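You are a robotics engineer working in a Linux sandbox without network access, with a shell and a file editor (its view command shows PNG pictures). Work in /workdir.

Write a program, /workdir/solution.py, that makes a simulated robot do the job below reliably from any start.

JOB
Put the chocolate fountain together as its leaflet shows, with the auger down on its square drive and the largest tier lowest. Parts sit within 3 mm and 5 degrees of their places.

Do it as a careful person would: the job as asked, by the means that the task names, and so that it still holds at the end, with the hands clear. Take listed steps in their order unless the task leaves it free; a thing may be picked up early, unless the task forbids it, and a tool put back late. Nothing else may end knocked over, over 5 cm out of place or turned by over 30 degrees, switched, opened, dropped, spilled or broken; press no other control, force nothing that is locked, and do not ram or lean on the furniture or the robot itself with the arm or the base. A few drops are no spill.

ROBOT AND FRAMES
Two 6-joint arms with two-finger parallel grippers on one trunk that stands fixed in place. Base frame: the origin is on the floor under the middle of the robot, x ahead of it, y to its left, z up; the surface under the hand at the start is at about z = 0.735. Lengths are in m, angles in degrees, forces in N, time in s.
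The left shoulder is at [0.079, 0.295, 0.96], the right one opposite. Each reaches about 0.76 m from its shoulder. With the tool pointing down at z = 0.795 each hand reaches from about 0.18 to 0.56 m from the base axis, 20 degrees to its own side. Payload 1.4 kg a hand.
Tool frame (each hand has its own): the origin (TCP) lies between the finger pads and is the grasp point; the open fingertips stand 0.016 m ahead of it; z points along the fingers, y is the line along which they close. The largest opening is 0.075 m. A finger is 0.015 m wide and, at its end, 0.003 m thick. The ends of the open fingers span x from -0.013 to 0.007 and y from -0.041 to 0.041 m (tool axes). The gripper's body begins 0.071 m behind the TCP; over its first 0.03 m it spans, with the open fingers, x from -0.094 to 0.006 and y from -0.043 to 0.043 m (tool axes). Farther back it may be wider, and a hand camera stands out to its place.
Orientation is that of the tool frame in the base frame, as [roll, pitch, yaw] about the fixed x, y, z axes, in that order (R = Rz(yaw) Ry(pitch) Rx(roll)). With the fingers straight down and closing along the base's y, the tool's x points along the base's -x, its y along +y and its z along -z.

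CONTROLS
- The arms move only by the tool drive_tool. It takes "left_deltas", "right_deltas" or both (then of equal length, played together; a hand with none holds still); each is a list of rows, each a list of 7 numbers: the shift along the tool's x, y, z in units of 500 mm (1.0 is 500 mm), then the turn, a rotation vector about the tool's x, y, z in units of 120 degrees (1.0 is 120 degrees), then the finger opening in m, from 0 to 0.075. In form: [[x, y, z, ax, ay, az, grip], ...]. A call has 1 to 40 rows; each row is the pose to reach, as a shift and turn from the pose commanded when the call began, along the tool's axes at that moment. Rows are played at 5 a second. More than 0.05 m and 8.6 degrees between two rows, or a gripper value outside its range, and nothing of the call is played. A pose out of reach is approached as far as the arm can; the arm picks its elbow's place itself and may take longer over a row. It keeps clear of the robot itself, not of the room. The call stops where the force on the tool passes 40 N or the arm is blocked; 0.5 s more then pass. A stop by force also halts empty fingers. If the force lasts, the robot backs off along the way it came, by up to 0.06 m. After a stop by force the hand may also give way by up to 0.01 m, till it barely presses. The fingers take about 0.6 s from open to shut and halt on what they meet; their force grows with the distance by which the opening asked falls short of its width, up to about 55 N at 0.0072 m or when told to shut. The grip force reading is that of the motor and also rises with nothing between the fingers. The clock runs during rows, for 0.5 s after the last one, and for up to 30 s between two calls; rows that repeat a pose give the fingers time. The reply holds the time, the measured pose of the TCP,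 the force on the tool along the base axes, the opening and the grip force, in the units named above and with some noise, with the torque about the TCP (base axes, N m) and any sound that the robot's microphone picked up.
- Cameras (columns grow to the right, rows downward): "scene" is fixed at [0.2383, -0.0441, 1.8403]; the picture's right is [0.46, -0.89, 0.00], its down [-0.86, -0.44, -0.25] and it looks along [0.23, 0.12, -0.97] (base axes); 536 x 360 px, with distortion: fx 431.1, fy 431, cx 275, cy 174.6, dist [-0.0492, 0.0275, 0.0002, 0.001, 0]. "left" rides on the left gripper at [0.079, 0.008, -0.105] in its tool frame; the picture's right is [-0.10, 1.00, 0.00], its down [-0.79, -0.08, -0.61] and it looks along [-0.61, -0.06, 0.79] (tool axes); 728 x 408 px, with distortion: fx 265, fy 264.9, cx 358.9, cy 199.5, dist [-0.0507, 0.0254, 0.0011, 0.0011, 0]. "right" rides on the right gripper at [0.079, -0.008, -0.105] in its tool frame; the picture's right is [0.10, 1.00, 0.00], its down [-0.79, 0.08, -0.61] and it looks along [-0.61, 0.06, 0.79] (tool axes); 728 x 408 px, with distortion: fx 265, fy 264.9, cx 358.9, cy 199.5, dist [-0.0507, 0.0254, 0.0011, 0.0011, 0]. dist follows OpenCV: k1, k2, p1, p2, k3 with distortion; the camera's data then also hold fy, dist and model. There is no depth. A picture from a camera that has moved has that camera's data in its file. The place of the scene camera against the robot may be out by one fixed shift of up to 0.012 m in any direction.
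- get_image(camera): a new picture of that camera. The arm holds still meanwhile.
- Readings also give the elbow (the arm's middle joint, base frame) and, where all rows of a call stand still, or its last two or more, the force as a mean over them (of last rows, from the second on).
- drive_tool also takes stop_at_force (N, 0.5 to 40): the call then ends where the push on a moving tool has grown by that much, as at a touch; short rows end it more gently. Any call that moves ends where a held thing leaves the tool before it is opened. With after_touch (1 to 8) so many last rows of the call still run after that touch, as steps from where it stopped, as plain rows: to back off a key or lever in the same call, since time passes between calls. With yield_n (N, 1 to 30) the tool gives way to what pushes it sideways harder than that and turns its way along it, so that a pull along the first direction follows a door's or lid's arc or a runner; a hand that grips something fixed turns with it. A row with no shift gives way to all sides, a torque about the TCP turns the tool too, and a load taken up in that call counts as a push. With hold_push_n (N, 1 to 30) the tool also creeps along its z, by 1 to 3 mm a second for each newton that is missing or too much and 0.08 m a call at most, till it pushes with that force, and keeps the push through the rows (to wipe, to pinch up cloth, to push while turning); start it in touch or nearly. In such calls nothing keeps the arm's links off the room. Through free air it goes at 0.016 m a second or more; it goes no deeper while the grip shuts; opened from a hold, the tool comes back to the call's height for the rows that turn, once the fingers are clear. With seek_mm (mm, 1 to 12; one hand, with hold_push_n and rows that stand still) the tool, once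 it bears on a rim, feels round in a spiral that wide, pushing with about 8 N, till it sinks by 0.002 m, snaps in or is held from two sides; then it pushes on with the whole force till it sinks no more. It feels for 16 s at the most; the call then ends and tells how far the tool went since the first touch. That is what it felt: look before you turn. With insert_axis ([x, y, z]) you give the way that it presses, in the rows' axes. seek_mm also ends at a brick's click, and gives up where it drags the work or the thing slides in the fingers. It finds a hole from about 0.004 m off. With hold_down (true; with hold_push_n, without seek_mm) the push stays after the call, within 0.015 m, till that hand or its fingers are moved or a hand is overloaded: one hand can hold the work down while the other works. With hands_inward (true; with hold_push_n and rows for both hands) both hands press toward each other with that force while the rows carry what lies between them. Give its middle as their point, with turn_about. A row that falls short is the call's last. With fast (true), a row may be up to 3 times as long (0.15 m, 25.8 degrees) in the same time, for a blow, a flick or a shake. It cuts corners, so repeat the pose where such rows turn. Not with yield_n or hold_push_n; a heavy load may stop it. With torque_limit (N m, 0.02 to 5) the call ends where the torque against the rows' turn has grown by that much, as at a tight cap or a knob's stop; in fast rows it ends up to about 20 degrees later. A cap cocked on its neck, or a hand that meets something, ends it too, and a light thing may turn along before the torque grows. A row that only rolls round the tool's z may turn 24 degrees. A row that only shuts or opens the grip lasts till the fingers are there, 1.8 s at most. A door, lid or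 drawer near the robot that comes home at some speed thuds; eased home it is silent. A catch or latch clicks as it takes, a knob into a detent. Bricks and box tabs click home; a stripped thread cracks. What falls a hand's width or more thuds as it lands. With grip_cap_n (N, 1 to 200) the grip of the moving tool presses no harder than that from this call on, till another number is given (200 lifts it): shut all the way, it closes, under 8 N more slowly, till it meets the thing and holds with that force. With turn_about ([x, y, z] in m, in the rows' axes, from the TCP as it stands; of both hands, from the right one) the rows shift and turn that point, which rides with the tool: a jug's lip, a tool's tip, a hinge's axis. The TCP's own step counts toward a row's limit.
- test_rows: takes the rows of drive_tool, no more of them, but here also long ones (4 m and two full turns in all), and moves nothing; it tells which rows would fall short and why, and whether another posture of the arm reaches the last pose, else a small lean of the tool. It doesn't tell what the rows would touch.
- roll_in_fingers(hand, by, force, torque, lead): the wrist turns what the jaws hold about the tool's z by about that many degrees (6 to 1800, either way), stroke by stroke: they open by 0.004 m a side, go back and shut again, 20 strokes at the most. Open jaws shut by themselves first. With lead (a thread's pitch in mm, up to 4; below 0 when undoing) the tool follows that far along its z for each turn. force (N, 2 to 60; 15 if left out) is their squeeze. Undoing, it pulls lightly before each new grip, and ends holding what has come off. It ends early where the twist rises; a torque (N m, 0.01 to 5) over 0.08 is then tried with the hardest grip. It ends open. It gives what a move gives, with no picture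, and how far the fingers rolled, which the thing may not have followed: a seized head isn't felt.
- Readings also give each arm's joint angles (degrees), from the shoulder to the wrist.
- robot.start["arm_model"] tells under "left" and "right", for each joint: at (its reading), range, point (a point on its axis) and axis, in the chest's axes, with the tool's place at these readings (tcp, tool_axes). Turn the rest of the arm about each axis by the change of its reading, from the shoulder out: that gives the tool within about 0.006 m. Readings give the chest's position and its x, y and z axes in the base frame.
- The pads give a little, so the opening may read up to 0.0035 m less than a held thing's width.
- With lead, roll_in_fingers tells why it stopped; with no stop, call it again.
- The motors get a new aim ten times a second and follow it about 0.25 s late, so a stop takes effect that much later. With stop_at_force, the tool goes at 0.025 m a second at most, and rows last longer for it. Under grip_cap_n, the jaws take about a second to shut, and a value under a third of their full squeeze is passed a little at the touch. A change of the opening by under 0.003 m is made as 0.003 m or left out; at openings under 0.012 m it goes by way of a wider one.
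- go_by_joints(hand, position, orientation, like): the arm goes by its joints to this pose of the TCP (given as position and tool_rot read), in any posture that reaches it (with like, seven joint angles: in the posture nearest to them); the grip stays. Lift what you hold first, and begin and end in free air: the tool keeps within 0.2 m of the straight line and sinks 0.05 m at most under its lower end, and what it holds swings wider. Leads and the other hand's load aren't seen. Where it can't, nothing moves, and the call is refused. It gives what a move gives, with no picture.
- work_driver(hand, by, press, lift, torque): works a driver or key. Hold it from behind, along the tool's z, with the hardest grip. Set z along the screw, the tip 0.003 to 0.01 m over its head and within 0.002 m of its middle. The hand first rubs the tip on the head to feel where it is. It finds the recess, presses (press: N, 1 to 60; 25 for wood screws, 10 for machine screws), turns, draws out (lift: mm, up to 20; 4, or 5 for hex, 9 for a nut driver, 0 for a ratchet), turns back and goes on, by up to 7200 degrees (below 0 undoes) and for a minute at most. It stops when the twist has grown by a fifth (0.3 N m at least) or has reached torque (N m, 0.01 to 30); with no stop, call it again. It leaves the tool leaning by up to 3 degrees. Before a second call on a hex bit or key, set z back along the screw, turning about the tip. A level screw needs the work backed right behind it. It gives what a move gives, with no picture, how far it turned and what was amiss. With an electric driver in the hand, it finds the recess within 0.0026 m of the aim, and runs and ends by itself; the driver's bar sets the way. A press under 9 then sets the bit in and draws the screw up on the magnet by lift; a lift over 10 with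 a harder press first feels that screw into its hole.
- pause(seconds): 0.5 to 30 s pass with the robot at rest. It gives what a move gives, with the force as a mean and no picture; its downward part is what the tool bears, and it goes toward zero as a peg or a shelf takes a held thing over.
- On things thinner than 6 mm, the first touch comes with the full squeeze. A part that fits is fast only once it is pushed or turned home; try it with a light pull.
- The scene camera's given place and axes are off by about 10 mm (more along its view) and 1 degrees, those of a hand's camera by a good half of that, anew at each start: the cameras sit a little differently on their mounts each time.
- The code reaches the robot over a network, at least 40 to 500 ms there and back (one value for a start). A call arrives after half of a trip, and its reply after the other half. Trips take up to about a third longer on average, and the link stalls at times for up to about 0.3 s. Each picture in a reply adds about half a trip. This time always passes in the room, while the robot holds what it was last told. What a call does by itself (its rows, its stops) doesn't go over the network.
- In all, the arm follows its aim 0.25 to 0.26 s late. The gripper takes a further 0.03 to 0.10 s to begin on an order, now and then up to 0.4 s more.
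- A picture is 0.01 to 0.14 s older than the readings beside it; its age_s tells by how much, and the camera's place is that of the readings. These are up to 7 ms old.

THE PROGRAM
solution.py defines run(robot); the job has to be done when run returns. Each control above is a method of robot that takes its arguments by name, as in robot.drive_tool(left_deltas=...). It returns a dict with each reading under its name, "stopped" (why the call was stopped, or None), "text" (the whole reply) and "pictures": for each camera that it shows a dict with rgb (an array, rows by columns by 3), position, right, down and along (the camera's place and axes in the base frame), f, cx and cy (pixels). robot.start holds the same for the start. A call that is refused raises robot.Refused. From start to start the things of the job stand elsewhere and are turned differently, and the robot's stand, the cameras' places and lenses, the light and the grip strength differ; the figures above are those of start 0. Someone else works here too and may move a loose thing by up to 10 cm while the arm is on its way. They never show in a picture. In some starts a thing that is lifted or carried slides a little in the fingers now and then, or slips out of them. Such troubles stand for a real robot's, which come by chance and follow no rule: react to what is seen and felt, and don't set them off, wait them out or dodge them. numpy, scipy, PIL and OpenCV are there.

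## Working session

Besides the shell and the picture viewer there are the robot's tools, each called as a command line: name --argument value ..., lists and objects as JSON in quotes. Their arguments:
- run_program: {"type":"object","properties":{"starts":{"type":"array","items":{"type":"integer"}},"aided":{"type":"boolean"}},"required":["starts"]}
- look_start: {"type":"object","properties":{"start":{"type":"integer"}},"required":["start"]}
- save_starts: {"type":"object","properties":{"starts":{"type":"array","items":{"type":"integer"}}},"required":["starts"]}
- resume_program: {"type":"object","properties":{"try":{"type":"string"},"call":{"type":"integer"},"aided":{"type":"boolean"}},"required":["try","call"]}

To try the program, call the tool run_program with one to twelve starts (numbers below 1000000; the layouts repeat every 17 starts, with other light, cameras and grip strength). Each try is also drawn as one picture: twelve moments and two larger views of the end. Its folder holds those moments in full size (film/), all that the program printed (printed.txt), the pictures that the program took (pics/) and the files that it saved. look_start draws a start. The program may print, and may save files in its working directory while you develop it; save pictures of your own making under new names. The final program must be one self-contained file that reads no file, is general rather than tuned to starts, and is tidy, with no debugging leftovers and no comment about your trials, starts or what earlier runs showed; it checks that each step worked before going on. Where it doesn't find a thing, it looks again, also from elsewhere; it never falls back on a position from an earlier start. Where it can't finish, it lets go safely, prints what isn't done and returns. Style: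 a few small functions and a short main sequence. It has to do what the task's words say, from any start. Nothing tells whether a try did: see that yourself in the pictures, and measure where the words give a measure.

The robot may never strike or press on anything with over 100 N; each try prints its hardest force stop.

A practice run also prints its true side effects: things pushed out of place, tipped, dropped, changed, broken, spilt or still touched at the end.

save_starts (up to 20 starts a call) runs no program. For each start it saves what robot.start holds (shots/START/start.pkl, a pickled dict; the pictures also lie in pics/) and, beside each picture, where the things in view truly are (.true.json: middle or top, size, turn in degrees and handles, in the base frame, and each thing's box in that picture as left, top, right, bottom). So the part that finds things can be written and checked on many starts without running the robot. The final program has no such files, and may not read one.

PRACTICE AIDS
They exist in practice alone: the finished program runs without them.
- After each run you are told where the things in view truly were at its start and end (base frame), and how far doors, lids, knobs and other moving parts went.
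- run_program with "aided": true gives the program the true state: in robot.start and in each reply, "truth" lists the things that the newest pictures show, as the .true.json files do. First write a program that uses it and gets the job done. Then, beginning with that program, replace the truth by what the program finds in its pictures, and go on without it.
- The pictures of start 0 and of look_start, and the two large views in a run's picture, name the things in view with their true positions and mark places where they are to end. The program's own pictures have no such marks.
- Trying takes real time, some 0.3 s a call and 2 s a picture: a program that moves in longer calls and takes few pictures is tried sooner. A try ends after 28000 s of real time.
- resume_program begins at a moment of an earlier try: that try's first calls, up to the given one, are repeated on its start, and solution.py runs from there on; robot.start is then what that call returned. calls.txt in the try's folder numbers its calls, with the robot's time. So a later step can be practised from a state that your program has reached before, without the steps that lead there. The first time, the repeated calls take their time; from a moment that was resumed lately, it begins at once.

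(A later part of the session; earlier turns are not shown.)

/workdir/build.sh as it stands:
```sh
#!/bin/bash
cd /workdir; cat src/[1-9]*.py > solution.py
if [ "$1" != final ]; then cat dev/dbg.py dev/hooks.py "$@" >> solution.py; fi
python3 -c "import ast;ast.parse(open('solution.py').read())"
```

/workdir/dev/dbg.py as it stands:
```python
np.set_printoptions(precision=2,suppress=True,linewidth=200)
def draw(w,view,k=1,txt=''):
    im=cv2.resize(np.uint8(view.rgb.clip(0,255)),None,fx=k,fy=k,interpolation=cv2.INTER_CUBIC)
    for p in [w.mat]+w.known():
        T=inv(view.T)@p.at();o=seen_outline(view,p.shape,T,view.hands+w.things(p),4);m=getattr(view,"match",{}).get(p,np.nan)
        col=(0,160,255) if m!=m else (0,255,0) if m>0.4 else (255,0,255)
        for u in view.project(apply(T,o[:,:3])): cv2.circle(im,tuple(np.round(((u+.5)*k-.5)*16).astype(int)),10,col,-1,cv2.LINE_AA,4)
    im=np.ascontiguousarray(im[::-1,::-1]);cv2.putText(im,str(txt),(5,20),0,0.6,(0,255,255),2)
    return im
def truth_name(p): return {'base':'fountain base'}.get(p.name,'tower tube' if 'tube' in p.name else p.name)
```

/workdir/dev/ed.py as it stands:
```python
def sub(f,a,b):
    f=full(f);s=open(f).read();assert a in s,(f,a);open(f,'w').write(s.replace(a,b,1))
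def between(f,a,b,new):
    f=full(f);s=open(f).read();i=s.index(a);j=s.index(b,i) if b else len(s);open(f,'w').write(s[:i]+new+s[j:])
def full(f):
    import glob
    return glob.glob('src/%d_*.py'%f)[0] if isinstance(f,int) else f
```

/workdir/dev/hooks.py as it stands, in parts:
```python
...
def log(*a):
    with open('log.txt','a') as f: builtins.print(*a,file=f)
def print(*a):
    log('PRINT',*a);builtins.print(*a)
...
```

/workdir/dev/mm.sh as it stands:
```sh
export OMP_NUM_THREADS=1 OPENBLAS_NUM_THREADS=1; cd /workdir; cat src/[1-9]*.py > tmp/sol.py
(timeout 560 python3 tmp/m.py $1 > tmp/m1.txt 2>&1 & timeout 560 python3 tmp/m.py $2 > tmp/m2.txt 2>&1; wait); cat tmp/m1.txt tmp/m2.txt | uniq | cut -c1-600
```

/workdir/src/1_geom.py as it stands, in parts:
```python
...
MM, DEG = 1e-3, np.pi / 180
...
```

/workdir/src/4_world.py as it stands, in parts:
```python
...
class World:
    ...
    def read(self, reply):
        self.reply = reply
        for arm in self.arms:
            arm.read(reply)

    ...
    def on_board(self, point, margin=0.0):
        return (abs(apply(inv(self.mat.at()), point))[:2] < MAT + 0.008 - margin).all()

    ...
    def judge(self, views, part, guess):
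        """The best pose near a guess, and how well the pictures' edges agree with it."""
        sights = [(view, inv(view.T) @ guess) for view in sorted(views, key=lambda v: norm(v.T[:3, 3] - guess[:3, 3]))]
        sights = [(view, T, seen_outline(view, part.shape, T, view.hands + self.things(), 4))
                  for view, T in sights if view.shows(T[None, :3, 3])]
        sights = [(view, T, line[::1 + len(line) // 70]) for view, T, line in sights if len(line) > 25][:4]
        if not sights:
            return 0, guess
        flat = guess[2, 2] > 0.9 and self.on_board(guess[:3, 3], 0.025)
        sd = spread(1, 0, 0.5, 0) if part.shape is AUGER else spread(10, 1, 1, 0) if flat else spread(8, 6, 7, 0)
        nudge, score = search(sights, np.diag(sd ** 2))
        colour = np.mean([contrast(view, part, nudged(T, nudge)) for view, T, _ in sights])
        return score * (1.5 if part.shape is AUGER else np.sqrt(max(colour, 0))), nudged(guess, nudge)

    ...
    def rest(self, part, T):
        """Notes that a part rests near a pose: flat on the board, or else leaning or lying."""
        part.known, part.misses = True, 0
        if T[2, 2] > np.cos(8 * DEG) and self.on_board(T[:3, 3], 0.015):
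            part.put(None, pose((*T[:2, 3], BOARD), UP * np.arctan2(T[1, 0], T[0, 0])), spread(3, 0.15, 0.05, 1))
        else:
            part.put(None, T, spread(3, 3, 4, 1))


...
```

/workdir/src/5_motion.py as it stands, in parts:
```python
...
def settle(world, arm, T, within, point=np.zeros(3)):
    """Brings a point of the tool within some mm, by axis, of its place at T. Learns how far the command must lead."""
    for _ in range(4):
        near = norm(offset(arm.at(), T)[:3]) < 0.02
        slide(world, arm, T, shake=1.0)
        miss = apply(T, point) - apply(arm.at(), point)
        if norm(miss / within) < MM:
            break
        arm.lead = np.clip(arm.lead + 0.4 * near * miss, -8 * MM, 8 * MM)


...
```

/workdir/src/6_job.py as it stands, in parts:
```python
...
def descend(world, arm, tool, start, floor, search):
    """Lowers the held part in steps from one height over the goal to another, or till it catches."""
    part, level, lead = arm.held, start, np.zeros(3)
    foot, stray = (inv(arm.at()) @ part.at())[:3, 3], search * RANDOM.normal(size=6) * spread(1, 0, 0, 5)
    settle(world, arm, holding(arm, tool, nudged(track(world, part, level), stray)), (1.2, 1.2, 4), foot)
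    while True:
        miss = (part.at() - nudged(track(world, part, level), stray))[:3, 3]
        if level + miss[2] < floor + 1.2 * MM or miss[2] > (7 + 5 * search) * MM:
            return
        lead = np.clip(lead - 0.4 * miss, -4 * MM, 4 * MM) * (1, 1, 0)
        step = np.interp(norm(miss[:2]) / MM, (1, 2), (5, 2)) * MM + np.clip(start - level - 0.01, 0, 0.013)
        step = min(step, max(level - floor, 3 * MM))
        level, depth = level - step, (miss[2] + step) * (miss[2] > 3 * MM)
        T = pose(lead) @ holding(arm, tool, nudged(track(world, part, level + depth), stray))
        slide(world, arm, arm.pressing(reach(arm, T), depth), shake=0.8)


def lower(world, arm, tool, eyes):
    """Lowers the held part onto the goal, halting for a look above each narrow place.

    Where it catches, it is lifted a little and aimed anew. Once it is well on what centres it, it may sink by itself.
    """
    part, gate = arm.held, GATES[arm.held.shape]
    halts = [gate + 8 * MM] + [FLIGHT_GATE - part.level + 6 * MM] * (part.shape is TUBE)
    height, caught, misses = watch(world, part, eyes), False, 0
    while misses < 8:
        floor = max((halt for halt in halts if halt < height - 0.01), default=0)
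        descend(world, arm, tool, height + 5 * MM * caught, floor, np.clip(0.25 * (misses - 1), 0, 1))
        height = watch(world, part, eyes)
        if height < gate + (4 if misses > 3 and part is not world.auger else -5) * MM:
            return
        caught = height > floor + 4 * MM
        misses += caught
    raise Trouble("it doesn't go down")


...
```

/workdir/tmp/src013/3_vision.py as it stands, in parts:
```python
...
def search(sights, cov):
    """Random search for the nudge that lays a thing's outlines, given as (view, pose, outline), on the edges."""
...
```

View /workdir/tmp/a.png

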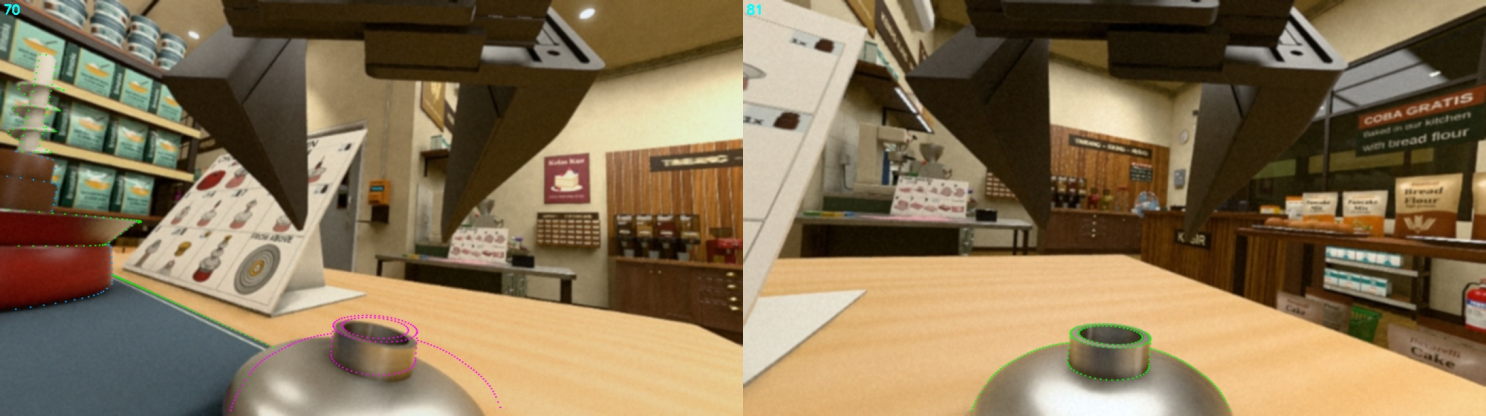

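```bash
cd /workdir && cat > dev/ds.py <<'E'
# summary of every descent: start > end positions
import sys,re,glob
for f in sorted(glob.glob('runs/%s*/log.txt'%sys.argv[1])):
    t=open(f).read();print(f.split('/')[1])
    for blk in t.split('\nSET_DOWN')[1:]:
        blk=blk.split(' = set_down')[0];D=blk.split('\nDESCEND')[1:];o=[];name=''
        for d in D:
            P=re.findall(r'  drive .*?([a-z ]+)@\[([^\]]*)\]',d.split('    look')[0])
            if P: name=P[0][0];p=[list(map(float,x[1].split())) for x in P];L=re.findall(r'look.*?@\[([^\]]*)\]',d)[:2];l=list(map(float,L[-1].split())) if L else p[-1];o.append('%.0f>%.0f(%.0f,%.0f)'%(p[0][2],l[2],l[0],l[1]))
        if len(D)>=int(sys.argv[2])+('tube' in name): print('  ',name.strip(),' '.join(o))
E
python3 dev/ds.py 013 3
```

```text
013_start36
013_start37
   lower tube 176>135(-0,1) 132>39(-3,3) 41>19(-1,0) 19>13(-1,2) 17>7(-0,1) 10>2(-0,1)
   middle tube 123>87(-0,2) 86>17(5,3) 17>11(-3,-2) 13>0(-0,-0)
   upper tube 75>38(-9,8) 36>19(1,1) 19>10(-0,-1) 12>0(-1,1)
   small tier 54>32(-0,0) 32>22(0,-1) 25>19(0,-1)
013_start39
   lower tube 172>142(1,-0) 146>81(-3,4) 82>59(-3,3) 62>37(-3,3) 40>20(1,-0) 18>9(-1,1)
   small tier 55>33(1,-0) 31>21(1,1) 26>0(1,0)
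013_start40
013_start41
   lower tube 176>134(-1,3) 134>57(-4,-4) 60>36(-3,-3) 40>18(1,2) 15>-0(0,1)
013_start44
   lower tube 175>135(0,4) 134>48(-5,-4) 52>36(-3,-2) 39>17(2,2) 15>1(-1,-1)
   middle tube 124>85(-0,1) 83>18(1,-2) 14>8(-0,-0) 9>10(-2,1) 16>9(-1,1) 12>8(-1,0) 12>9(-2,1)
013_start48
   lower tube 173>136(-0,2) 134>19(-1,-0) 17>8(1,-1) 11>4(-1,1)
   large tier 154>30(0,0) 29>21(0,0) 22>24(0,1) 27>14(-3,-3)
   middle tube 126>85(-1,3) 85>17(-0,1) 16>6(0,1) 8>6(0,0) 9>8(1,0) 11>8(1,-1) 11>6(-0,-1)
013_start50
   lower tube 177>137(-0,2) 134>42(-6,-3) 46>17(1,0) 17>0(1,-0)
   large tier 151>29(2,2) 28>22(1,1) 25>0(-1,0)
   middle tube 123>86(-1,1) 84>28(-7,-2) 31>10(-3,-2) 14>4(0,-0)
```

```bash
cd /workdir && blk(){ awk -v p="PICK $2" 'index($0,p){f=1} f&&/^SET_DOWN/{g=1} g{print} g&&/ = set_down/{exit}' runs/$1/log.txt | sed 's/  */ /g; s/\[ /[/g; s/ t[0-9]*\/[0-9]* \[[^]]*\]//; s/ g[0-9.]*\/[0-9]*//; s/[a-z]* tube@/@/; s/[a-z]* tier@/@/; s/ drive . //' | cut -c1-190; }; declare -f blk > dev/blk.sh; blk 013_start44 'middle tube' | tail -n +18 | head -64
```

```text
e [0.1 1.3 0.7] L [0. 0. 0.] F [1 1 -1] @[0.4 1.3 71.5] t[-0.3 0.1] T[483 -24 971]/0 
e [0.5 2.2 1.7] L [0. 0. 0.] F [1 0 0] @[0.7 1.5 63.4] t[-0.3 0.1] T[483 -24 962]/0 
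e [0.3 1.6 1.2] L [0. 0. 0.] F [-1 0 -1] @[0.1 0.5 46.9] t[-0.2 -0. ] T[483 -24 946]/0 
e [-0.6 1.7 0.5] L [0. 0. 0.] F [-2 1 0] @[-0.9 0.4 28.1] t[-0.1 -0. ] T[482 -24 928]/0 
e [0. 1.7 1.6] L [0. 0. 0.] F [-1 0 0] @[0.4 0.2 19.6] t[-0.4 0. ] T[483 -25 919]/1 
e [0.2 0.3 2.7] L [0. 0. 0.] F [0 0 0] @[0.3 -1.3 17.7] t[-0.4 0.1] T[483 -26 916]/0 
 look 75 l c238 basi:98 auge:66 lowe:69 larg:76 midd:83 medi:97 mat:98 d [0.1 -0.1 -0.2] @[0.5 -1.7 17.5] t[-0.4 0. ] dh[-0.1 0. -0.1 0. 0.1]
 look 76 r c239 basi:92 larg:78 midd:74 mat:99 d [-0. -0.1 -0. ] @[0.6 -1.8 17.6] t[-0.4 0.1] dh[0.1 -0. -0. -0. -0. ]
DESCEND left c239 rt1121
e [-0.3 0.9 -3.8] L [0. 0. 0.] F [0 0 0] @[-0.5 1.2 13.7] t[-0. 0.2] T[481 -25 912]/0 
e [-1. 0.3 -1.3] L [0.2 -0.5 1.5] F [0 0 -2] @[-1.3 0.6 16.2] t[0. 0.1] T[481 -24 916]/0 
e [0.3 -0.4 1.1] L [0.7 -0.7 2.1] F [0 1 -1] @[0.2 -0.3 18.7] t[-0.2 0.3] T[482 -25 918]/0 
e [0.5 -0.1 3.2] L [0.7 -0.7 2.1] F [0 1 0] @[0.5 0.1 15.8] t[-0.4 0.3] T[483 -25 915]/1 
 TRUTH auger (0.481, -0.023, 0.895) 2 -89.0
e [0.9 -1.1 2.9] L [0.7 -0.7 2.1] F [0 1 0] @[-3.9 3. 10.3] t[0.7 -0.4] T[479 -22 910]/1 
 TRUTH auger (0.484, -0.025, 0.895) 0 -89.0
e [0.2 0.6 3.2] L [0.7 -0.7 2.1] F [-1 1 0] @[1.4 -0.4 8.7] t[-0.3 0.3] T[483 -26 908]/1 
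e [3.8 -2.1 7.3] L [0.7 -0.7 2.1] F [-1 0 0] @[0.2 0.8 7.2] t[0.1 0. ] T[482 -25 907]/0 
 look 77 l c247 basi:97 auge:73 larg:66 midd:83 medi:94 mat:98 d [-0.4 -1.1 0.5] @[-0.2 -0.3 7.7] t[0.1 -0. ] dh[-0.1 0. -0. 0. 0.1]
 look 78 r c248 basi:92 larg:81 midd:85 mat:99 d [-0. -0. -0.] @[-0.1 -0.2 7.7] t[0.1 0. ] dh[0. -0. 0. -0. -0.]
DESCEND left c248 rt1194
e [0.6 0.5 -3.7] L [0.7 -0.7 2.1] F [-1 0 -2] @[0.2 1. 8.9] t[0.2 -0. ] T[482 -24 907]/0 
e [0.1 -1. 1.4] L [0.7 -1.1 3.6] F [0 0 -1] @[-0. -0.7 14.1] t[-0.2 0.1] T[483 -24 912]/0 
e [1.2 0.1 3.4] L [0.7 -1.1 3.6] F [-1 0 0] @[1.2 0.5 11.1] t[-0.4 0.4] T[483 -25 910]/0 
 TRUTH auger (0.482, -0.024, 0.895) 1 -90.0
e [2.8 -1.8 6. ] L [0.7 -1.1 3.6] F [2 -1 0] @[-1.5 1.7 9.6] t[0.2 -0.1] T[481 -23 908]/0 
e [2.4 -1.6 8. ] L [0.7 -1.1 3.6] F [1 0 0] @[-1.7 1.4 9.6] t[0.3 -0.1] T[481 -23 909]/0 
 look 79 l c254 basi:96 auge:58 larg:67 midd:82 medi:96 mat:98 d [-0.2 -0.3 0.1] @[-2. 1.1 9.6] t[0.4 -0.1] dh[-0.1 0. -0. 0. 0. ]
 look 80 r c255 basi:93 larg:78 midd:82 mat:99 d [0. -0.1 0. ] @[-1.9 1.1 9.6] t[0.4 -0. ] dh[0. -0. -0. -0. -0.]
DESCEND left c255 rt1258
e [0.5 -0.2 1.4] L [0.7 -1.1 3.6] F [-2 1 -1] @[0.6 0. 16. ] t[0. 0.2] T[482 -25 914]/0 
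e [0.7 -0.5 3.6] L [0.7 -1.1 3.6] F [2 -1 1] @[1. -0.5 13.2] t[-0.3 0.4] T[483 -25 912]/0 
e [2.8 -1.9 6.3] L [0.7 -1.1 3.6] F [0 -1 0] @[-1.7 2.3 10.8] t[0.4 -0.2] T[481 -23 909]/1 
e [0.9 -1.9 7.9] L [0.7 -1.1 3.6] F [-2 3 0] @[-2.7 1.1 10.3] t[0.6 -0.1] T[480 -23 909]/1 
e [2.5 -2.3 8.5] L [0.7 -1.1 3.6] F [-1 1 0] @[-1. 1.5 8. ] t[0.7 -0.3] T[482 -24 908]/1 
 look 81 l c261 basi:94 auge:76 larg:71 midd:88 medi:95 mat:74 d [-0.2 -0.8 0.6] @[-1.2 0.7 8.6] t[0.6 -0.3] dh[-0. 0.1 -0. 0.1 -0. ]
 look 82 r c262 basi:93 larg:78 midd:83 mat:99 d [-0. -0.1 -0. ] @[-1.1 0.8 8.6] t[0.6 -0.2] dh[0. -0. 0. -0. 0.]
DESCEND left c262 rt1318
e [-0.1 -0.6 -0.9] L [0.7 -1.1 3.6] F [-1 1 -1] @[-0.9 -1.1 12.5] t[0.1 0.1] T[482 -24 910]/0 
e [0.8 0.4 3.2] L [0.7 -1.1 3.6] F [0 0 0] @[0.5 -0. 11.8] t[-0.2 0.2] T[483 -24 911]/0 
e [3.1 -1.4 6.2] L [0.7 -1.1 3.6] F [0 1 0] @[-1.5 1.2 10. ] t[0.3 -0. ] T[481 -23 909]/0 
e [2.5 -1.9 7.8] L [0.7 -1.1 3.6] F [-1 1 0] @[-1.6 -0. 9.6] t[0.3 0. ] T[481 -24 908]/0 
e [3.3 -3.4 10.1] L [0.7 -1.1 3.6] F [0 1 -1] @[-1.6 -0.7 8.9] t[0.3 -0.1] T[482 -24 907]/0 
 look 83 l c268 basi:93 auge:78 larg:68 midd:85 medi:96 mat:72 d [0.5 1.1 -0.6] @[-1.2 0.5 8.2] t[0.3 -0.3] dh[-0. 0. -0. 0. -0.]
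 look 84 r c269 basi:93 larg:77 midd:86 mat:99 d [-0. -0. -0.] @[-1.1 0.5 8.2] t[0.3 -0.2] dh[0.1 -0. -0. -0. -0. ]
DESCEND left c269 rt1389
e [0.1 -0.4 -1.4] L [0.7 -1.1 3.6] F [0 0 -1] @[0. 0.8 11.7] t[0. -0.1] T[481 -25 910]/0 
e [0.3 -0.9 1.7] L [0.7 -1.1 3.6] F [0 0 0] @[0.5 0.1 9.9] t[-0.3 0.2] T[482 -25 909]/0 
e [0.5 -2.7 6.4] L [0.7 -1.1 3.6] F [-1 1 0] @[0.9 -1.6 9.7] t[-0.6 0.5] T[483 -26 909]/1 
e [3.3 -4.5 8.3] L [0.7 -1.1 3.6] F [-1 -1 0] @[-1. 1.4 9.4] t[0. -0.1] T[481 -24 908]/0 
e [4.1 -4.2 10.9] L [0.7 -1.1 3.6] F [0 0 -1] @[-1.3 2.5 9. ] t[0.3 -0. ] T[481 -24 908]/0 
e [4.3 -5.5 13.2] L [0.7 -1.1 3.6] F [-1 1 0] @[-1.6 1.6 8.3] t[0.3 -0. ] T[481 -24 908]/0 
 look 85 l c276 basi:95 auge:75 larg:71 midd:87 medi:95 mat:98 d [-0. -0.5 0.5] @[-1.7 1. 8.9] t[0.3 -0. ] dh[-0.1 0.1 0. 0.1 0.1]
 look 86 r c277 basi:92 larg:77 midd:85 mat:99 d [0. -0.1 -0. ] @[-1.7 1. 8.8] t[0.3 -0. ] dh[0. -0. -0. -0. -0.]
 TRUTH tower tube (0.482, -0.024, 0.899) 0 0
e L [0.7 -1.1 3.6] F [0 0 0] 
 look 87 l c279 basi:96 auge:65 larg:72 midd:85 medi:95 mat:98 d [-0.3 -0.8 0.4]
e [2.2 -1.8 2.2] L [0.7 -1.1 3.6] F [1 -1 0] 
 look 88 l c281 basi:95 auge:47 larg:70 midd:92 medi:95 mat:98 d [-1.2 -0.7 -0.8]
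 look 89 r c282 basi:93 auge:75 larg:81 midd:80 mat:99 d [-0.1 0. -0.1]
 = set_down @[-0.4 0.3 -0.3] t[-0. -0.1]
```

```bash
cd /workdir && export OMP_NUM_THREADS=1 OPENBLAS_NUM_THREADS=1 && cat > tmp/e.py <<'E'
exec(open('dev/ed.py').read())
sub(5,'arm.lead + 0.4 * near * miss, -8','arm.lead + 0.4 * near * miss * min(within) / within, -8')
sub(6,'(miss[2] + step) * (miss[2] > 3 * MM)','0.8 * max(miss[2] - 3 * MM, 0)')
sub(6,'miss[2] > (7 + 5 * search) * MM','miss[2] > (10 + 4 * search) * MM')
sub(6,'(4 if misses > 3 and','(3 if misses > 0 and')
sub(4,'self.on_board(T[:3, 3], 0.015)','self.on_board(T[:3, 3], 0.01 + part.shape.radius / 3)')
sub(4,'self.on_board(guess[:3, 3], 0.025)','self.on_board(guess[:3, 3], 0.02 + part.shape.radius / 3)')
E
python3 tmp/e.py; grep -H 'dh\[' runs/01[23]*/log.txt | python3 -c "
import sys,re
for l in sys.stdin:
    d=list(map(float,re.search(r'dh\[([^\]]*)\]',l).group(1).split()))
    if '013' in l[:9] and (max(map(abs,d[:3]))>2.5 or max(map(abs,d[3:]))>3): print(l[5:16],re.search(r'look \d+ . c\d+',l).group(0),re.sub(' +',' ',l[l.index(' d ['):].strip()))"; . dev/blk.sh; blk 013_start37 'small tier' | tail -n 22;  blk 013_start48 'large tier' | tail -n 32
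```

```text
013_start37 look 87 r c275 d [-0.2 -0. 0.2] middle tube@[ 4.8 3.3 16.8] t[-3.4 -1. ] dh[ 4.9 2.5 -1.6 0.5 -3.3]
013_start37 look 88 l c283 d [0.7 0.7 0.2] middle tube@[-3.1 -2.6 10.7] t[2.1 1.2] dh[-4.5 -2.6 1.8 -0.7 2.7]
013_start39 look 54 r c141 d [-0. -0.3 0.2] lower tube@[ 1.2 1.1 171.2] t[-2.2 -0.2] dh[ 1.4 -1.7 -5.4 -1.3 -1.7]
013_start39 look 55 l c149 d [ 0.8 -0.9 2.2] lower tube@[ 0.1 0.7 141.2] t[0.4 1.8] dh[-0.8 0.5 5.6 -1. 1.4]
013_start39 look 87 r c262 d [-0.4 0.3 0.9] large tier@[-1.6 -0.5 29.5] t[4.2 2.6] dh[-1.6 0.9 -1. 2.2 4.2]
013_start39 look 159 r c474 d [-0.1 0.2 -0.1] small tier@[ 1.1 0.8 21.1] t[1.8 1.6] dh[-0.1 2. 0.3 3.9 0. ]
013_start44 look 16 l c45 d [ 0.1 -0.1 0.1] basin@[-0.2 1. 15.9] t[ 0.1 -0.2] dh[-0.4 0. -4.7 0. -0.4]
013_start50 look 84 r c250 d [-0.3 0.7 0.1] middle tube@[ -0.6 3.4 122.5] t[-1.2 -1.9] dh[-0.1 1. -3. 1.3 -1.6]
 look 134 r c427 basi:75 larg:86 medi:70 smal:68 mat:85 d [-0. -0. 0.2] @[0. -0.7 22. ] t[-0.4 -0. ] dh[-0. -0.1 -0. -0.1 -0. ]
DESCEND left c427 rt1917
 TRUTH tower tube (0.383, 0.027, 0.952) 2 0
e [-0.3 0.5 -2.1] L [0.2 -1.1 1.9] F [-2 1 -2] @[-0.4 0.8 24.9] t[0.1 -0.4] T[383 26 977]/1 
 TRUTH tower tube (0.385, 0.025, 0.849) 0 0
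 TRUTH tower tube (0.384, 0.026, 0.899) 0 0
e [-1.4 -0.6 0.8] L [0.2 -1.1 1.9] F [0 0 0] @[-1.4 -0.9 22.8] t[0.1 0. ] T[383 25 976]/1 
 TRUTH tower tube (0.384, 0.026, 0.949) 0 0
e [-1.6 -2.1 2.5] L [0.2 -1.1 1.9] F [0 0 -1] @[-0.8 -2. 21.5] t[-0.3 0.1] T[383 25 974]/2 
e [-1.1 -2. 2.5] L [0.2 -1.1 1.9] F [-2 0 -1] @[-0. -1.1 19.4] t[-0.4 0. ] T[384 25 973]/2 
 TRUTH tower tube (0.386, 0.024, 0.949) 2 0
e [0.7 -3.4 6.3] L [0.2 -1.1 1.9] F [-1 0 2] @[2.2 -2.6 18.6] t[-1. 0.8] T[386 24 972]/3 
e [6. -8.5 13.4] L [0.2 -1.1 1.9] F [0 0 1] @[0.2 -0.9 18.8] t[-0.3 0.2] T[384 25 973]/2 
 look 135 l c434 medi:83 uppe:98 smal:64 mat:70 d [0.3 0.2 0.2] @[0.4 -0.6 19. ] t[-0.3 0.1] dh[0. 0. 0. 0.1 -0. ]
 look 136 r c435 basi:76 larg:84 medi:69 smal:62 mat:86 d [-0.1 0.1 0.2] @[0.5 -0.8 19. ] t[-0.4 0.2] dh[-0. -0.1 -0. -0.1 0. ]
 TRUTH small tier (0.385, 0.024, 0.953) 0 0
e L [0.2 -1.1 1.9] F [0 -1 1] 
 look 137 l c437 medi:85 uppe:64 smal:79 mat:73 d [-0.9 -0.2 -0.6]
e [0.4 -2.4 0.8] L [0.2 -1.1 1.9] F [0 0 0] 
 look 138 l c439 medi:84 uppe:80 smal:80 mat:83 d [-0.4 -0.1 -0.3]
 look 139 r c440 basi:76 larg:81 medi:73 uppe:80 smal:67 mat:77 d [-0.1 0.1 0.1]
 = set_down @[0.3 -1.5 0. ] t[0.1 0.4]
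 look 70 l c221 base:85 basi:79 auge:57 larg:84 medi:96 mat:83 d [-0. -0. 0.] @[0.4 0.4 21.2] t[0.1 0.4] dh[-0.1 -0.1 -0.1 -0.3 0.2]
DESCEND right c221 rt886
e [-0.3 -1.3 -4. ] L [0.1 1.2 1.2] F [2 0 -1] @[-0.7 -1.7 22.1] t[0.5 0.6] T[382 14 874]/3 
e [-0.1 0.1 -0.7] L [0.3 1.9 2.9] F [0 0 0] @[-0.4 -0.1 25.4] t[0.4 0.4] T[383 15 878]/2 
e [-0.1 1.5 2.3] L [0.3 1.9 2.9] F [0 0 0] @[0. 1.4 23.5] t[-0. 0.3] T[385 16 877]/2 
e [0.2 2.8 5.2] L [0.3 1.9 2.9] F [-2 -2 0] @[0.4 2.3 22.5] t[-0.4 0.1] T[385 17 876]/2 
e [4.1 5.8 7.8] L [0.3 1.9 2.9] F [0 -1 1] @[0.7 1. 23.1] t[-0.2 0.1] T[384 16 876]/2 
 look 71 r c227 basi:85 auge:71 lowe:92 larg:53 uppe:80 mat:96 d [-0.1 0.3 0.3] @[0.6 1.4 23.6] t[-0.2 0.2] dh[-0. -0.1 0.2 -0.2 0.1]
 look 72 l c228 base:88 basi:79 auge:63 larg:79 medi:97 mat:87 d [-0. 0. 0.] @[0.5 1.3 23.5] t[-0. 0.4] dh[-0.1 -0.1 -0.1 -0.2 0.1]
DESCEND right c228 rt929
e [-0.8 0.6 -1.7] L [0.3 1.9 2.9] F [1 1 -2] @[-1.4 -0. 26.7] t[0.4 0.5] T[382 15 879]/2 
e [-0.9 0.4 -1.2] L [0.8 1.8 3.6] F [1 0 0] @[-1.5 -0.2 27.1] t[0.4 0.6] T[382 15 880]/2 
e [-0.7 -0.1 -0.8] L [1.3 1.7 4.1] F [0 0 -1] @[-1.3 -0.8 27.5] t[0.5 0.7] T[382 15 881]/2 
e [0.7 1.6 4.4] L [1.3 1.7 4.1] F [0 0 0] @[0.7 1.4 28.2] t[-0. 0.2] T[384 16 881]/1 
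e [1.9 2.3 3. ] L [1.3 1.7 4.1] F [0 -1 -2] @[-1.7 -1.9 24.6] t[0.7 0.9] T[381 14 877]/2 
e [0.7 0.9 3. ] L [1.3 1.7 4.1] F [-2 -1 -1] @[0.8 0.6 22.7] t[0.1 0.3] T[384 15 875]/1 
e [1. 2.1 6.1] L [1.3 1.7 4.1] F [0 0 -1] @[0.9 1.6 22.2] t[-0.2 -0.1] T[385 16 875]/1 
 TRUTH tower tube (0.382, 0.013, 0.85) 4 0
 TRUTH auger (0.382, 0.013, 0.895) 2 -90.0
 TRUTH tower tube (0.202, 0.132, 0.777) 0 0
e [3.1 3.6 4.4] L [1.3 1.7 4.1] F [0 -2 0] @[-3.1 -3.2 15.9] t[1.1 1.1] T[381 12 869]/3 
e [4.2 3.8 11.1] L [1.3 1.7 4.1] F [0 0 -1] @[-2.2 -3.1 13.8] t[1.1 1. ] T[381 12 867]/3 
 look 73 r c238 basi:74 auge:70 lowe:100 larg:87 uppe:78 mat:97 d [-0.1 0. -0.2] @[-2.6 -3.2 13.7] t[1.6 1.5] dh[-0.2 -0.3 0.1 -0.5 0.4]
 look 74 l c239 base:91 basi:80 auge:73 larg:89 medi:96 mat:81 d [-0. 0.1 -0. ] @[-2.6 -3.2 13.5] t[1.6 1.7] dh[-0. -0. -0.1 -0.1 0. ]
 TRUTH auger (0.384, 0.015, 0.895) 0 -90.0
 TRUTH large tier (0.384, 0.015, 0.853) 0 0
e L [1.3 1.7 4.1] F [0 0 0] 
 look 75 r c241 basi:78 auge:68 lowe:86 larg:86 uppe:78 mat:97 d [0.1 -0.2 0. ]
e [3.3 3.5 4.3] L [1.3 1.7 4.1] F [0 1 0] 
 look 76 r c243 basi:86 auge:69 lowe:84 larg:82 midd:96 mat:97 d [-0.7 0.4 -0.4]
 look 77 l c244 base:91 basi:84 auge:64 lowe:90 larg:82 medi:96 mat:99 d [-0.1 -0. -0. ]
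 = set_down @[0.5 0.1 -0.2] t[-0.2 -0.3]
```

```bash
cd /workdir && sed -i 's/CAP=620/CAP=800/' dev/hooks.py && bash dev/mm.sh "16 3" "2 7" && ./build.sh && cp -r src tmp/src014
```

```text
16 [] basin l55 c3.1; auger r35 c1.4; lower l70 c3.5; large r60 c3.7; middl r40 c1.4; mediu r40 c1.6; upper r45 c1.3; small r48 c1.4; crown r40 c1.7;The fountain is complete.
 | 42s calls 249 rows 2208
3 [] crown r30 c2.0 STAGE[ 0.42 -0.1 ][0. 0. 1.]; crown r30 c0.9 STAGE[ 0.42 -0.15][0. 0. 1.]; basin l30 c2.8; auger l30 c1.3; lower l60 c2.2; large r60 c2.7; middl l70 c3.0; mediu r40 c1.8; upper l40 c1.5; small r30 c2.0; crown r40 c1.8;The fountain is complete.
 | 60s calls 263 rows 2243
2 [] basin l15 c2.8; auger l30 c1.3; lower r60 c2.7; large r60 c2.8; middl l40 c3.9; mediu r40 c1.8; upper l40 c1.5; small r40 c1.9; crown r40 c1.9;The fountain is complete.
 | 59s calls 242 rows 2059
7 [] lower r35 c2.7 STAGE[ 0.46 -0.08][0. 0. 1.]; lower r35 cinf STAGE[0.33 0.16][0. 0. 1.]; basin l15 c2.9; auger l30 c1.3; lower l60 c2.5; large r60 c2.8; middl l40 c1.6; mediu r40 c1.8; upper l35 c1.7; small r35 c1.9; crown r40 c1.8;The fountain is complete.
 | 61s calls 263 rows 2284
```

run_program --starts '[36,50,51,52,55,59,60,62,63,64,66,67]' --aided true

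```text
start 36: the program ran to its end; ended at 962 s after 432 calls; force stops 0; side effects: none; picture: runs/014_start36/film.png
truly, at the start (base frame, m): fountain base middle [0.386, 0.03, 0.787], turned -90.0 degrees; tower tube middle [0.222, 0.17, 0.777], turned 77.0 degrees; basin middle [0.387, 0.305, 0.763], turned -90.0 degrees; tower tube middle [0.193, 0.051, 0.777], turned -19.0 degrees; auger middle [0.416, 0.155, 0.833], turned -90.0 degrees; medium tier middle [0.289, -0.156, 0.763], turned -91.0 degrees; large tier middle [0.399, -0.308, 0.763], turned -18.0 degrees; tower tube middle [0.34, 0.146, 0.777], turned 142.0 degrees; crown middle [0.39, -0.163, 0.759], turned -15.0 degrees; small tier middle [0.259, -0.27, 0.763], turned -90.0 degrees; fountain board middle [0.326, 0.03, 0.753], turned -90.0 degrees; fountain leaflet middle [0.622, 0.017, 0.868], turned -85.0 degrees
truly, at the end (base frame, m): fountain base middle [0.386, 0.03, 0.787], turned -90.0 degrees; tower tube middle [0.388, 0.03, 0.949], turned 136.0 degrees; basin middle [0.386, 0.03, 0.813], turned -130.0 degrees; medium tier middle [0.386, 0.03, 0.903], turned -134.0 degrees; large tier middle [0.387, 0.03, 0.853], turned 10.0 degrees; tower tube middle [0.387, 0.03, 0.899], turned 166.0 degrees; crown middle [0.388, 0.03, 0.981], turned 22.0 degrees; small tier middle [0.387, 0.03, 0.953], turned -134.0 degrees
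The fountain is complete.

start 50: the program ran to its end; ended at 1270 s after 499 calls; force stops 0; side effects: cf tube0 on the floor; picture: runs/014_start50/film.png
truly, at the start (base frame, m): fountain base middle [0.491, -0.133, 0.787], turned -178.0 degrees; tower tube middle [0.205, 0.318, 0.756], turned 176.0 degrees; basin middle [0.527, 0.224, 0.763], turned -38.0 degrees; tower tube middle [0.355, -0.191, 0.777], turned 18.0 degrees; auger middle [0.515, 0.0, 0.833], turned -90.0 degrees; medium tier middle [0.347, -0.324, 0.763], turned -155.0 degrees; large tier middle [0.517, -0.382, 0.763], turned 102.0 degrees; tower tube middle [0.468, 0.023, 0.777], turned 174.0 degrees; crown middle [0.52, -0.265, 0.759], turned -90.0 degrees; small tier middle [0.365, -0.52, 0.76], turned 120.0 degrees; fountain board middle [0.425, -0.125, 0.753], turned -90.0 degrees; fountain leaflet middle [0.726, -0.146, 0.868], turned -87.0 degrees
truly, at the end (base frame, m): fountain base middle [0.491, -0.133, 0.787], turned -178.0 degrees; basin middle [0.492, -0.133, 0.813], turned -65.0 degrees; auger middle [0.491, -0.133, 0.895], turned -87.0 degrees; medium tier middle [0.492, -0.132, 0.903], turned -55.0 degrees; large tier middle [0.492, -0.133, 0.853], turned 58.0 degrees; tower tube middle [0.493, -0.133, 0.899], turned -175.0 degrees; crown middle [0.52, -0.265, 0.759], turned -90.0 degrees; small tier middle [0.365, -0.52, 0.76], turned 120.0 degrees
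upper tube: it slipped out of the fingers
upper tube: it or the base isn't to be seen
upper tube: it or the base isn't to be seen
upper tube: it or the base isn't to be seen
upper tube: it or the base isn't to be seen
upper tube: it or the base isn't to be seen
upper tube: it or the base isn't to be seen
upper tube: it or the base isn't to be seen
upper tube: it or the base isn't to be seen
upper tube: it or the base isn't to be seen
Not done: upper tube, small tier, crown

start 51: the program ran to its end; ended at 1021 s after 490 calls; force stops 0; side effects: none; picture: runs/014_start51/film.png
truly, at the start (base frame, m): fountain base middle [0.53, 0.081, 0.787], turned -91.0 degrees; tower tube middle [0.489, 0.283, 0.777], turned -163.0 degrees; basin middle [0.571, 0.432, 0.763], turned 11.0 degrees; tower tube middle [0.564, 0.289, 0.777], turned 94.0 degrees; auger middle [0.562, 0.205, 0.833], turned -91.0 degrees; medium tier middle [0.363, 0.029, 0.763], turned 93.0 degrees; large tier middle [0.563, -0.281, 0.763], turned 157.0 degrees; tower tube middle [0.416, 0.204, 0.777], turned -156.0 degrees; crown middle [0.399, -0.199, 0.759], turned -15.0 degrees; small tier middle [0.374, -0.295, 0.763], turned 19.0 degrees; fountain board middle [0.47, 0.082, 0.753], turned -91.0 degrees
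truly, at the end (base frame, m): fountain base middle [0.53, 0.081, 0.787], turned -91.0 degrees; tower tube middle [0.53, 0.078, 0.949], turned 165.0 degrees; basin middle [0.53, 0.08, 0.813], turned -59.0 degrees; tower tube middle [0.53, 0.079, 0.899], turned 61.0 degrees; auger middle [0.53, 0.08, 0.895], turned -90.0 degrees; medium tier middle [0.53, 0.079, 0.903], turned 121.0 degrees; large tier middle [0.53, 0.079, 0.853], turned 161.0 degrees; crown middle [0.53, 0.078, 0.981], turned 32.0 degrees; small tier middle [0.53, 0.078, 0.953], turned 15.0 degrees
large tier: it slipped out of the fingers
The fountain is complete.

start 52: the program ran to its end; ended at 793 s after 401 calls; force stops 0; side effects: none; picture: runs/014_start52/film.png
truly, at the start (base frame, m): fountain base middle [0.433, 0.007, 0.787], turned -89.0 degrees; tower tube middle [0.257, 0.284, 0.777], turned 150.0 degrees; basin middle [0.433, 0.378, 0.763], turned -82.0 degrees; tower tube middle [0.296, 0.148, 0.777], turned 5.0 degrees; auger middle [0.462, 0.132, 0.833], turned -89.0 degrees; medium tier middle [0.307, -0.147, 0.763], turned -21.0 degrees; large tier middle [0.535, -0.308, 0.763], turned 70.0 degrees; tower tube middle [0.45, 0.239, 0.777], turned 173.0 degrees; crown middle [0.437, -0.134, 0.759], turned 166.0 degrees; small tier middle [0.391, -0.29, 0.763], turned -104.0 degrees; fountain board middle [0.373, 0.006, 0.753], turned -89.0 degrees
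truly, at the end (base frame, m): fountain base middle [0.433, 0.007, 0.787], turned -89.0 degrees; tower tube middle [0.434, 0.007, 0.949], turned -178.0 degrees; basin middle [0.434, 0.007, 0.813], turned -156.0 degrees; tower tube middle [0.434, 0.007, 0.899], turned 54.0 degrees; medium tier middle [0.434, 0.007, 0.903], turned -68.0 degrees; large tier middle [0.434, 0.007, 0.853], turned 71.0 degrees; crown middle [0.435, 0.007, 0.981], turned 179.0 degrees; small tier middle [0.434, 0.007, 0.953], turned -51.0 degrees
small tier: it is no longer where it was
The fountain is complete.

start 55: the program ran to its end; ended at 905 s after 419 calls; force stops 0; side effects: none; picture: runs/014_start55/film.png
truly, at the start (base frame, m): fountain base middle [0.358, 0.018, 0.787], turned 176.0 degrees; tower tube middle [0.234, 0.336, 0.777], turned -16.0 degrees; basin middle [0.372, 0.354, 0.763], turned -79.0 degrees; tower tube middle [0.413, 0.193, 0.777], turned -22.0 degrees; auger middle [0.409, 0.131, 0.833], turned -90.0 degrees; medium tier middle [0.267, -0.163, 0.763], turned -90.0 degrees; large tier middle [0.396, -0.269, 0.763], turned -90.0 degrees; tower tube middle [0.192, 0.199, 0.777], turned -157.0 degrees; crown middle [0.393, -0.145, 0.759], turned 95.0 degrees; small tier middle [0.254, -0.354, 0.763], turned -157.0 degrees; fountain board middle [0.318, 0.006, 0.753], turned -90.0 degrees; fountain leaflet middle [0.642, -0.083, 0.868], turned -103.0 degrees
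truly, at the end (base frame, m): fountain base middle [0.358, 0.018, 0.787], turned 176.0 degrees; basin middle [0.359, 0.019, 0.813], turned -118.0 degrees; medium tier middle [0.358, 0.018, 0.903], turned -136.0 degrees; large tier middle [0.359, 0.019, 0.853], turned -81.0 degrees; tower tube middle [0.359, 0.019, 0.949], turned 65.0 degrees; crown middle [0.359, 0.019, 0.981], turned 124.0 degrees; small tier middle [0.359, 0.018, 0.953], turned -9.0 degrees
The fountain is complete.

start 59: the program ran to its end; ended at 1170 s after 593 calls; force stops 0; side effects: none; picture: runs/014_start59/film.png
truly, at the start (base frame, m): fountain base middle [0.535, 0.025, 0.787], turned -90.0 degrees; tower tube middle [0.367, 0.263, 0.777], turned -46.0 degrees; basin middle [0.533, 0.352, 0.763], turned -88.0 degrees; tower tube middle [0.457, 0.184, 0.777], turned -72.0 degrees; auger middle [0.565, 0.15, 0.833], turned -90.0 degrees; medium tier middle [0.393, -0.093, 0.763], turned -88.0 degrees; large tier middle [0.618, -0.305, 0.763], turned -169.0 degrees; tower tube middle [0.373, 0.348, 0.777], turned 178.0 degrees; crown middle [0.518, -0.108, 0.759], turned -166.0 degrees; small tier middle [0.434, -0.303, 0.763], turned -14.0 degrees; fountain board middle [0.475, 0.025, 0.753], turned -90.0 degrees
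truly, at the end (base frame, m): fountain base middle [0.535, 0.025, 0.787], turned -90.0 degrees; tower tube middle [0.536, 0.025, 0.899], turned -9.0 degrees; basin middle [0.536, 0.025, 0.813], turned -168.0 degrees; auger middle [0.535, 0.025, 0.895], turned -90.0 degrees; medium tier middle [0.536, 0.025, 0.903], turned -47.0 degrees; large tier middle [0.535, 0.026, 0.853], turned -167.0 degrees; tower tube middle [0.537, 0.026, 0.949], turned 80.0 degrees; crown middle [0.536, 0.026, 0.981], turned -154.0 degrees; small tier middle [0.537, 0.026, 0.953], turned 20.0 degrees
large tier: it is no longer where it was
large tier: it is no longer where it was
large tier: it is no longer where it was
large tier: it is no longer where it was
large tier: it is no longer where it was
large tier: it is no longer where it was
The fountain is complete.

start 60: the program ran to its end; ended at 1128 s after 504 calls; force stops 0; side effects: none; picture: runs/014_start60/film.png
truly, at the start (base frame, m): fountain base middle [0.381, -0.086, 0.787], turned -90.0 degrees; tower tube middle [0.232, 0.277, 0.777], turned -124.0 degrees; basin middle [0.425, 0.276, 0.763], turned -116.0 degrees; tower tube middle [0.197, 0.092, 0.777], turned -146.0 degrees; auger middle [0.412, 0.039, 0.833], turned -90.0 degrees; medium tier middle [0.27, -0.255, 0.763], turned -90.0 degrees; large tier middle [0.4, -0.361, 0.763], turned -90.0 degrees; tower tube middle [0.234, 0.02, 0.777], turned 146.0 degrees; crown middle [0.44, -0.208, 0.759], turned -84.0 degrees; small tier middle [0.272, -0.4, 0.763], turned -99.0 degrees; fountain board middle [0.321, -0.085, 0.753], turned -90.0 degrees; fountain leaflet middle [0.636, -0.107, 0.868], turned -84.0 degrees
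truly, at the end (base frame, m): fountain base middle [0.381, -0.086, 0.787], turned -90.0 degrees; basin middle [0.381, -0.086, 0.813], turned -167.0 degrees; tower tube middle [0.382, -0.086, 0.949], turned 101.0 degrees; medium tier middle [0.382, -0.086, 0.903], turned -140.0 degrees; large tier middle [0.382, -0.086, 0.853], turned -111.0 degrees; crown middle [0.382, -0.086, 0.981], turned -127.0 degrees; small tier middle [0.382, -0.086, 0.953], turned 38.0 degrees
upper tube: it or the base isn't to be seen
upper tube: it or the base isn't to be seen
basin: it slipped out of the fingers
The fountain is complete.

start 62: the program ran to its end; ended at 943 s after 460 calls; force stops 0; side effects: none; picture: runs/014_start62/film.png
truly, at the start (base frame, m): fountain base middle [0.435, 0.025, 0.787], turned -90.0 degrees; tower tube middle [0.365, 0.244, 0.777], turned -118.0 degrees; basin middle [0.415, 0.415, 0.761], turned -5.0 degrees; tower tube middle [0.281, 0.098, 0.777], turned 112.0 degrees; auger middle [0.465, 0.15, 0.833], turned -90.0 degrees; medium tier middle [0.476, -0.279, 0.763], turned 103.0 degrees; large tier middle [0.328, -0.333, 0.763], turned 169.0 degrees; tower tube middle [0.289, 0.279, 0.777], turned 84.0 degrees; crown middle [0.411, -0.119, 0.759], turned 14.0 degrees; small tier middle [0.265, -0.033, 0.763], turned -164.0 degrees; fountain board middle [0.375, 0.025, 0.753], turned -90.0 degrees; fountain leaflet middle [0.673, 0.019, 0.868], turned -92.0 degrees
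truly, at the end (base frame, m): fountain base middle [0.435, 0.025, 0.787], turned -90.0 degrees; tower tube middle [0.435, 0.025, 0.899], turned -72.0 degrees; basin middle [0.436, 0.025, 0.813], turned -84.0 degrees; auger middle [0.435, 0.025, 0.895], turned -90.0 degrees; medium tier middle [0.436, 0.025, 0.903], turned 157.0 degrees; large tier middle [0.435, 0.025, 0.853], turned 161.0 degrees; tower tube middle [0.436, 0.026, 0.949], turned 115.0 degrees; crown middle [0.435, 0.026, 0.981], turned 28.0 degrees; small tier middle [0.436, 0.026, 0.953], turned 128.0 degrees
middle tube: it is no longer where it was
small tier: it slipped out of the fingers
The fountain is complete.

start 63: the program ran to its end; ended at 789 s after 399 calls; force stops 0; side effects: none; picture: runs/014_start63/film.png
truly, at the start (base frame, m): fountain base middle [0.432, 0.044, 0.787], turned -89.0 degrees; tower tube middle [0.269, 0.38, 0.777], turned -56.0 degrees; basin middle [0.434, 0.382, 0.763], turned -108.0 degrees; tower tube middle [0.259, 0.128, 0.777], turned -154.0 degrees; auger middle [0.46, 0.169, 0.833], turned -89.0 degrees; medium tier middle [0.31, -0.136, 0.763], turned -145.0 degrees; large tier middle [0.462, -0.313, 0.763], turned 111.0 degrees; tower tube middle [0.422, -0.087, 0.777], turned -133.0 degrees; crown middle [0.3, 0.005, 0.759], turned -53.0 degrees; small tier middle [0.289, -0.289, 0.763], turned 17.0 degrees; fountain board middle [0.372, 0.043, 0.753], turned -89.0 degrees; fountain leaflet middle [0.684, 0.049, 0.868], turned -87.0 degrees
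truly, at the end (base frame, m): fountain base middle [0.432, 0.044, 0.787], turned -89.0 degrees; tower tube middle [0.433, 0.045, 0.949], turned 177.0 degrees; basin middle [0.432, 0.044, 0.813], turned 172.0 degrees; tower tube middle [0.433, 0.045, 0.899], turned -88.0 degrees; medium tier middle [0.433, 0.045, 0.903], turned -109.0 degrees; large tier middle [0.432, 0.044, 0.853], turned 134.0 degrees; crown middle [0.433, 0.045, 0.981], turned -75.0 degrees; small tier middle [0.434, 0.046, 0.953], turned -4.0 degrees
The fountain is complete.

start 64: the program ran to its end; ended at 1186 s after 579 calls; force stops 0; side effects: none; picture: runs/014_start64/film.png
truly, at the start (base frame, m): fountain base middle [0.431, -0.008, 0.787], turned -90.0 degrees; tower tube middle [0.241, 0.019, 0.777], turned -55.0 degrees; basin middle [0.441, 0.349, 0.763], turned 9.0 degrees; tower tube middle [0.411, 0.139, 0.777], turned 75.0 degrees; auger middle [0.462, 0.116, 0.833], turned -90.0 degrees; medium tier middle [0.283, -0.217, 0.763], turned 64.0 degrees; large tier middle [0.461, -0.363, 0.763], turned -81.0 degrees; tower tube middle [0.271, 0.109, 0.777], turned 151.0 degrees; crown middle [0.293, -0.065, 0.759], turned 161.0 degrees; small tier middle [0.253, -0.397, 0.761], turned -8.0 degrees; fountain board middle [0.371, -0.008, 0.753], turned -90.0 degrees; fountain leaflet middle [0.663, 0.001, 0.868], turned -87.0 degrees
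truly, at the end (base frame, m): fountain base middle [0.431, -0.008, 0.787], turned -90.0 degrees; tower tube middle [0.432, -0.007, 0.899], turned -130.0 degrees; basin middle [0.431, -0.009, 0.813], turned -61.0 degrees; tower tube middle [0.432, -0.008, 0.949], turned 59.0 degrees; medium tier middle [0.433, -0.007, 0.903], turned 20.0 degrees; large tier middle [0.432, -0.008, 0.853], turned -65.0 degrees; crown middle [0.293, -0.065, 0.759], turned 161.0 degrees; small tier middle [0.432, -0.008, 0.971], turned 134.0 degrees
small tier: it is no longer where it was
small tier: it or the base isn't to be seen
small tier: it or the base isn't to be seen
small tier: it or the base isn't to be seen
small tier: it or the base isn't to be seen
small tier: it or the base isn't to be seen
small tier: it or the base isn't to be seen
small tier: it or the base isn't to be seen
small tier: it or the base isn't to be seen
small tier: it or the base isn't to be seen
Not done: small tier, crown

start 66: the program ran to its end; ended at 1050 s after 444 calls; force stops 0; side effects: none; picture: runs/014_start66/film.png
truly, at the start (base frame, m): fountain base middle [0.485, -0.025, 0.787], turned -90.0 degrees; tower tube middle [0.46, 0.093, 0.777], turned -46.0 degrees; basin middle [0.552, 0.301, 0.763], turned -93.0 degrees; tower tube middle [0.288, 0.035, 0.777], turned 69.0 degrees; auger middle [0.515, 0.1, 0.833], turned -90.0 degrees; medium tier middle [0.333, -0.248, 0.763], turned 127.0 degrees; large tier middle [0.563, -0.34, 0.763], turned 91.0 degrees; tower tube middle [0.296, 0.182, 0.777], turned -126.0 degrees; crown middle [0.49, -0.177, 0.759], turned -79.0 degrees; small tier middle [0.352, -0.081, 0.763], turned -92.0 degrees;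 fountain board middle [0.425, -0.025, 0.753], turned -90.0 degrees
truly, at the end (base frame, m): fountain base middle [0.485, -0.025, 0.787], turned -90.0 degrees; tower tube middle [0.484, -0.026, 0.899], turned -46.0 degrees; basin middle [0.485, -0.025, 0.813], turned -152.0 degrees; tower tube middle [0.484, -0.026, 0.949], turned 17.0 degrees; auger middle [0.485, -0.025, 0.895], turned -90.0 degrees; medium tier middle [0.485, -0.026, 0.903], turned 86.0 degrees; large tier middle [0.485, -0.026, 0.853], turned 79.0 degrees; crown middle [0.483, -0.026, 0.981], turned -105.0 degrees; small tier middle [0.484, -0.026, 0.953], turned -94.0 degrees
crown: it slipped out of the fingers
The fountain is complete.

start 67: the program ran to its end; ended at 1211 s after 497 calls; force stops 0; side effects: none; picture: runs/014_start67/film.png
truly, at the start (base frame, m): fountain base middle [0.491, -0.133, 0.787], turned -178.0 degrees; tower tube middle [0.205, 0.318, 0.756], turned 176.0 degrees; basin middle [0.527, 0.224, 0.763], turned -38.0 degrees; tower tube middle [0.355, -0.191, 0.777], turned 18.0 degrees; auger middle [0.515, 0.0, 0.833], turned -90.0 degrees; medium tier middle [0.347, -0.324, 0.763], turned -155.0 degrees; large tier middle [0.517, -0.382, 0.763], turned 102.0 degrees; tower tube middle [0.468, 0.023, 0.777], turned 174.0 degrees; crown middle [0.52, -0.265, 0.759], turned -90.0 degrees; small tier middle [0.365, -0.52, 0.76], turned 120.0 degrees; fountain board middle [0.425, -0.125, 0.753], turned -90.0 degrees
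truly, at the end (base frame, m): fountain base middle [0.491, -0.133, 0.787], turned -178.0 degrees; tower tube middle [0.492, -0.133, 0.949], turned -7.0 degrees; basin middle [0.492, -0.133, 0.813], turned -76.0 degrees; medium tier middle [0.493, -0.133, 0.903], turned -58.0 degrees; large tier middle [0.492, -0.133, 0.853], turned 78.0 degrees; tower tube middle [0.492, -0.133, 0.899], turned 178.0 degrees; crown middle [0.492, -0.133, 0.981], turned -105.0 degrees; small tier middle [0.492, -0.132, 0.953], turned -164.0 degrees
crown: it slipped out of the fingers
The fountain is complete.
```

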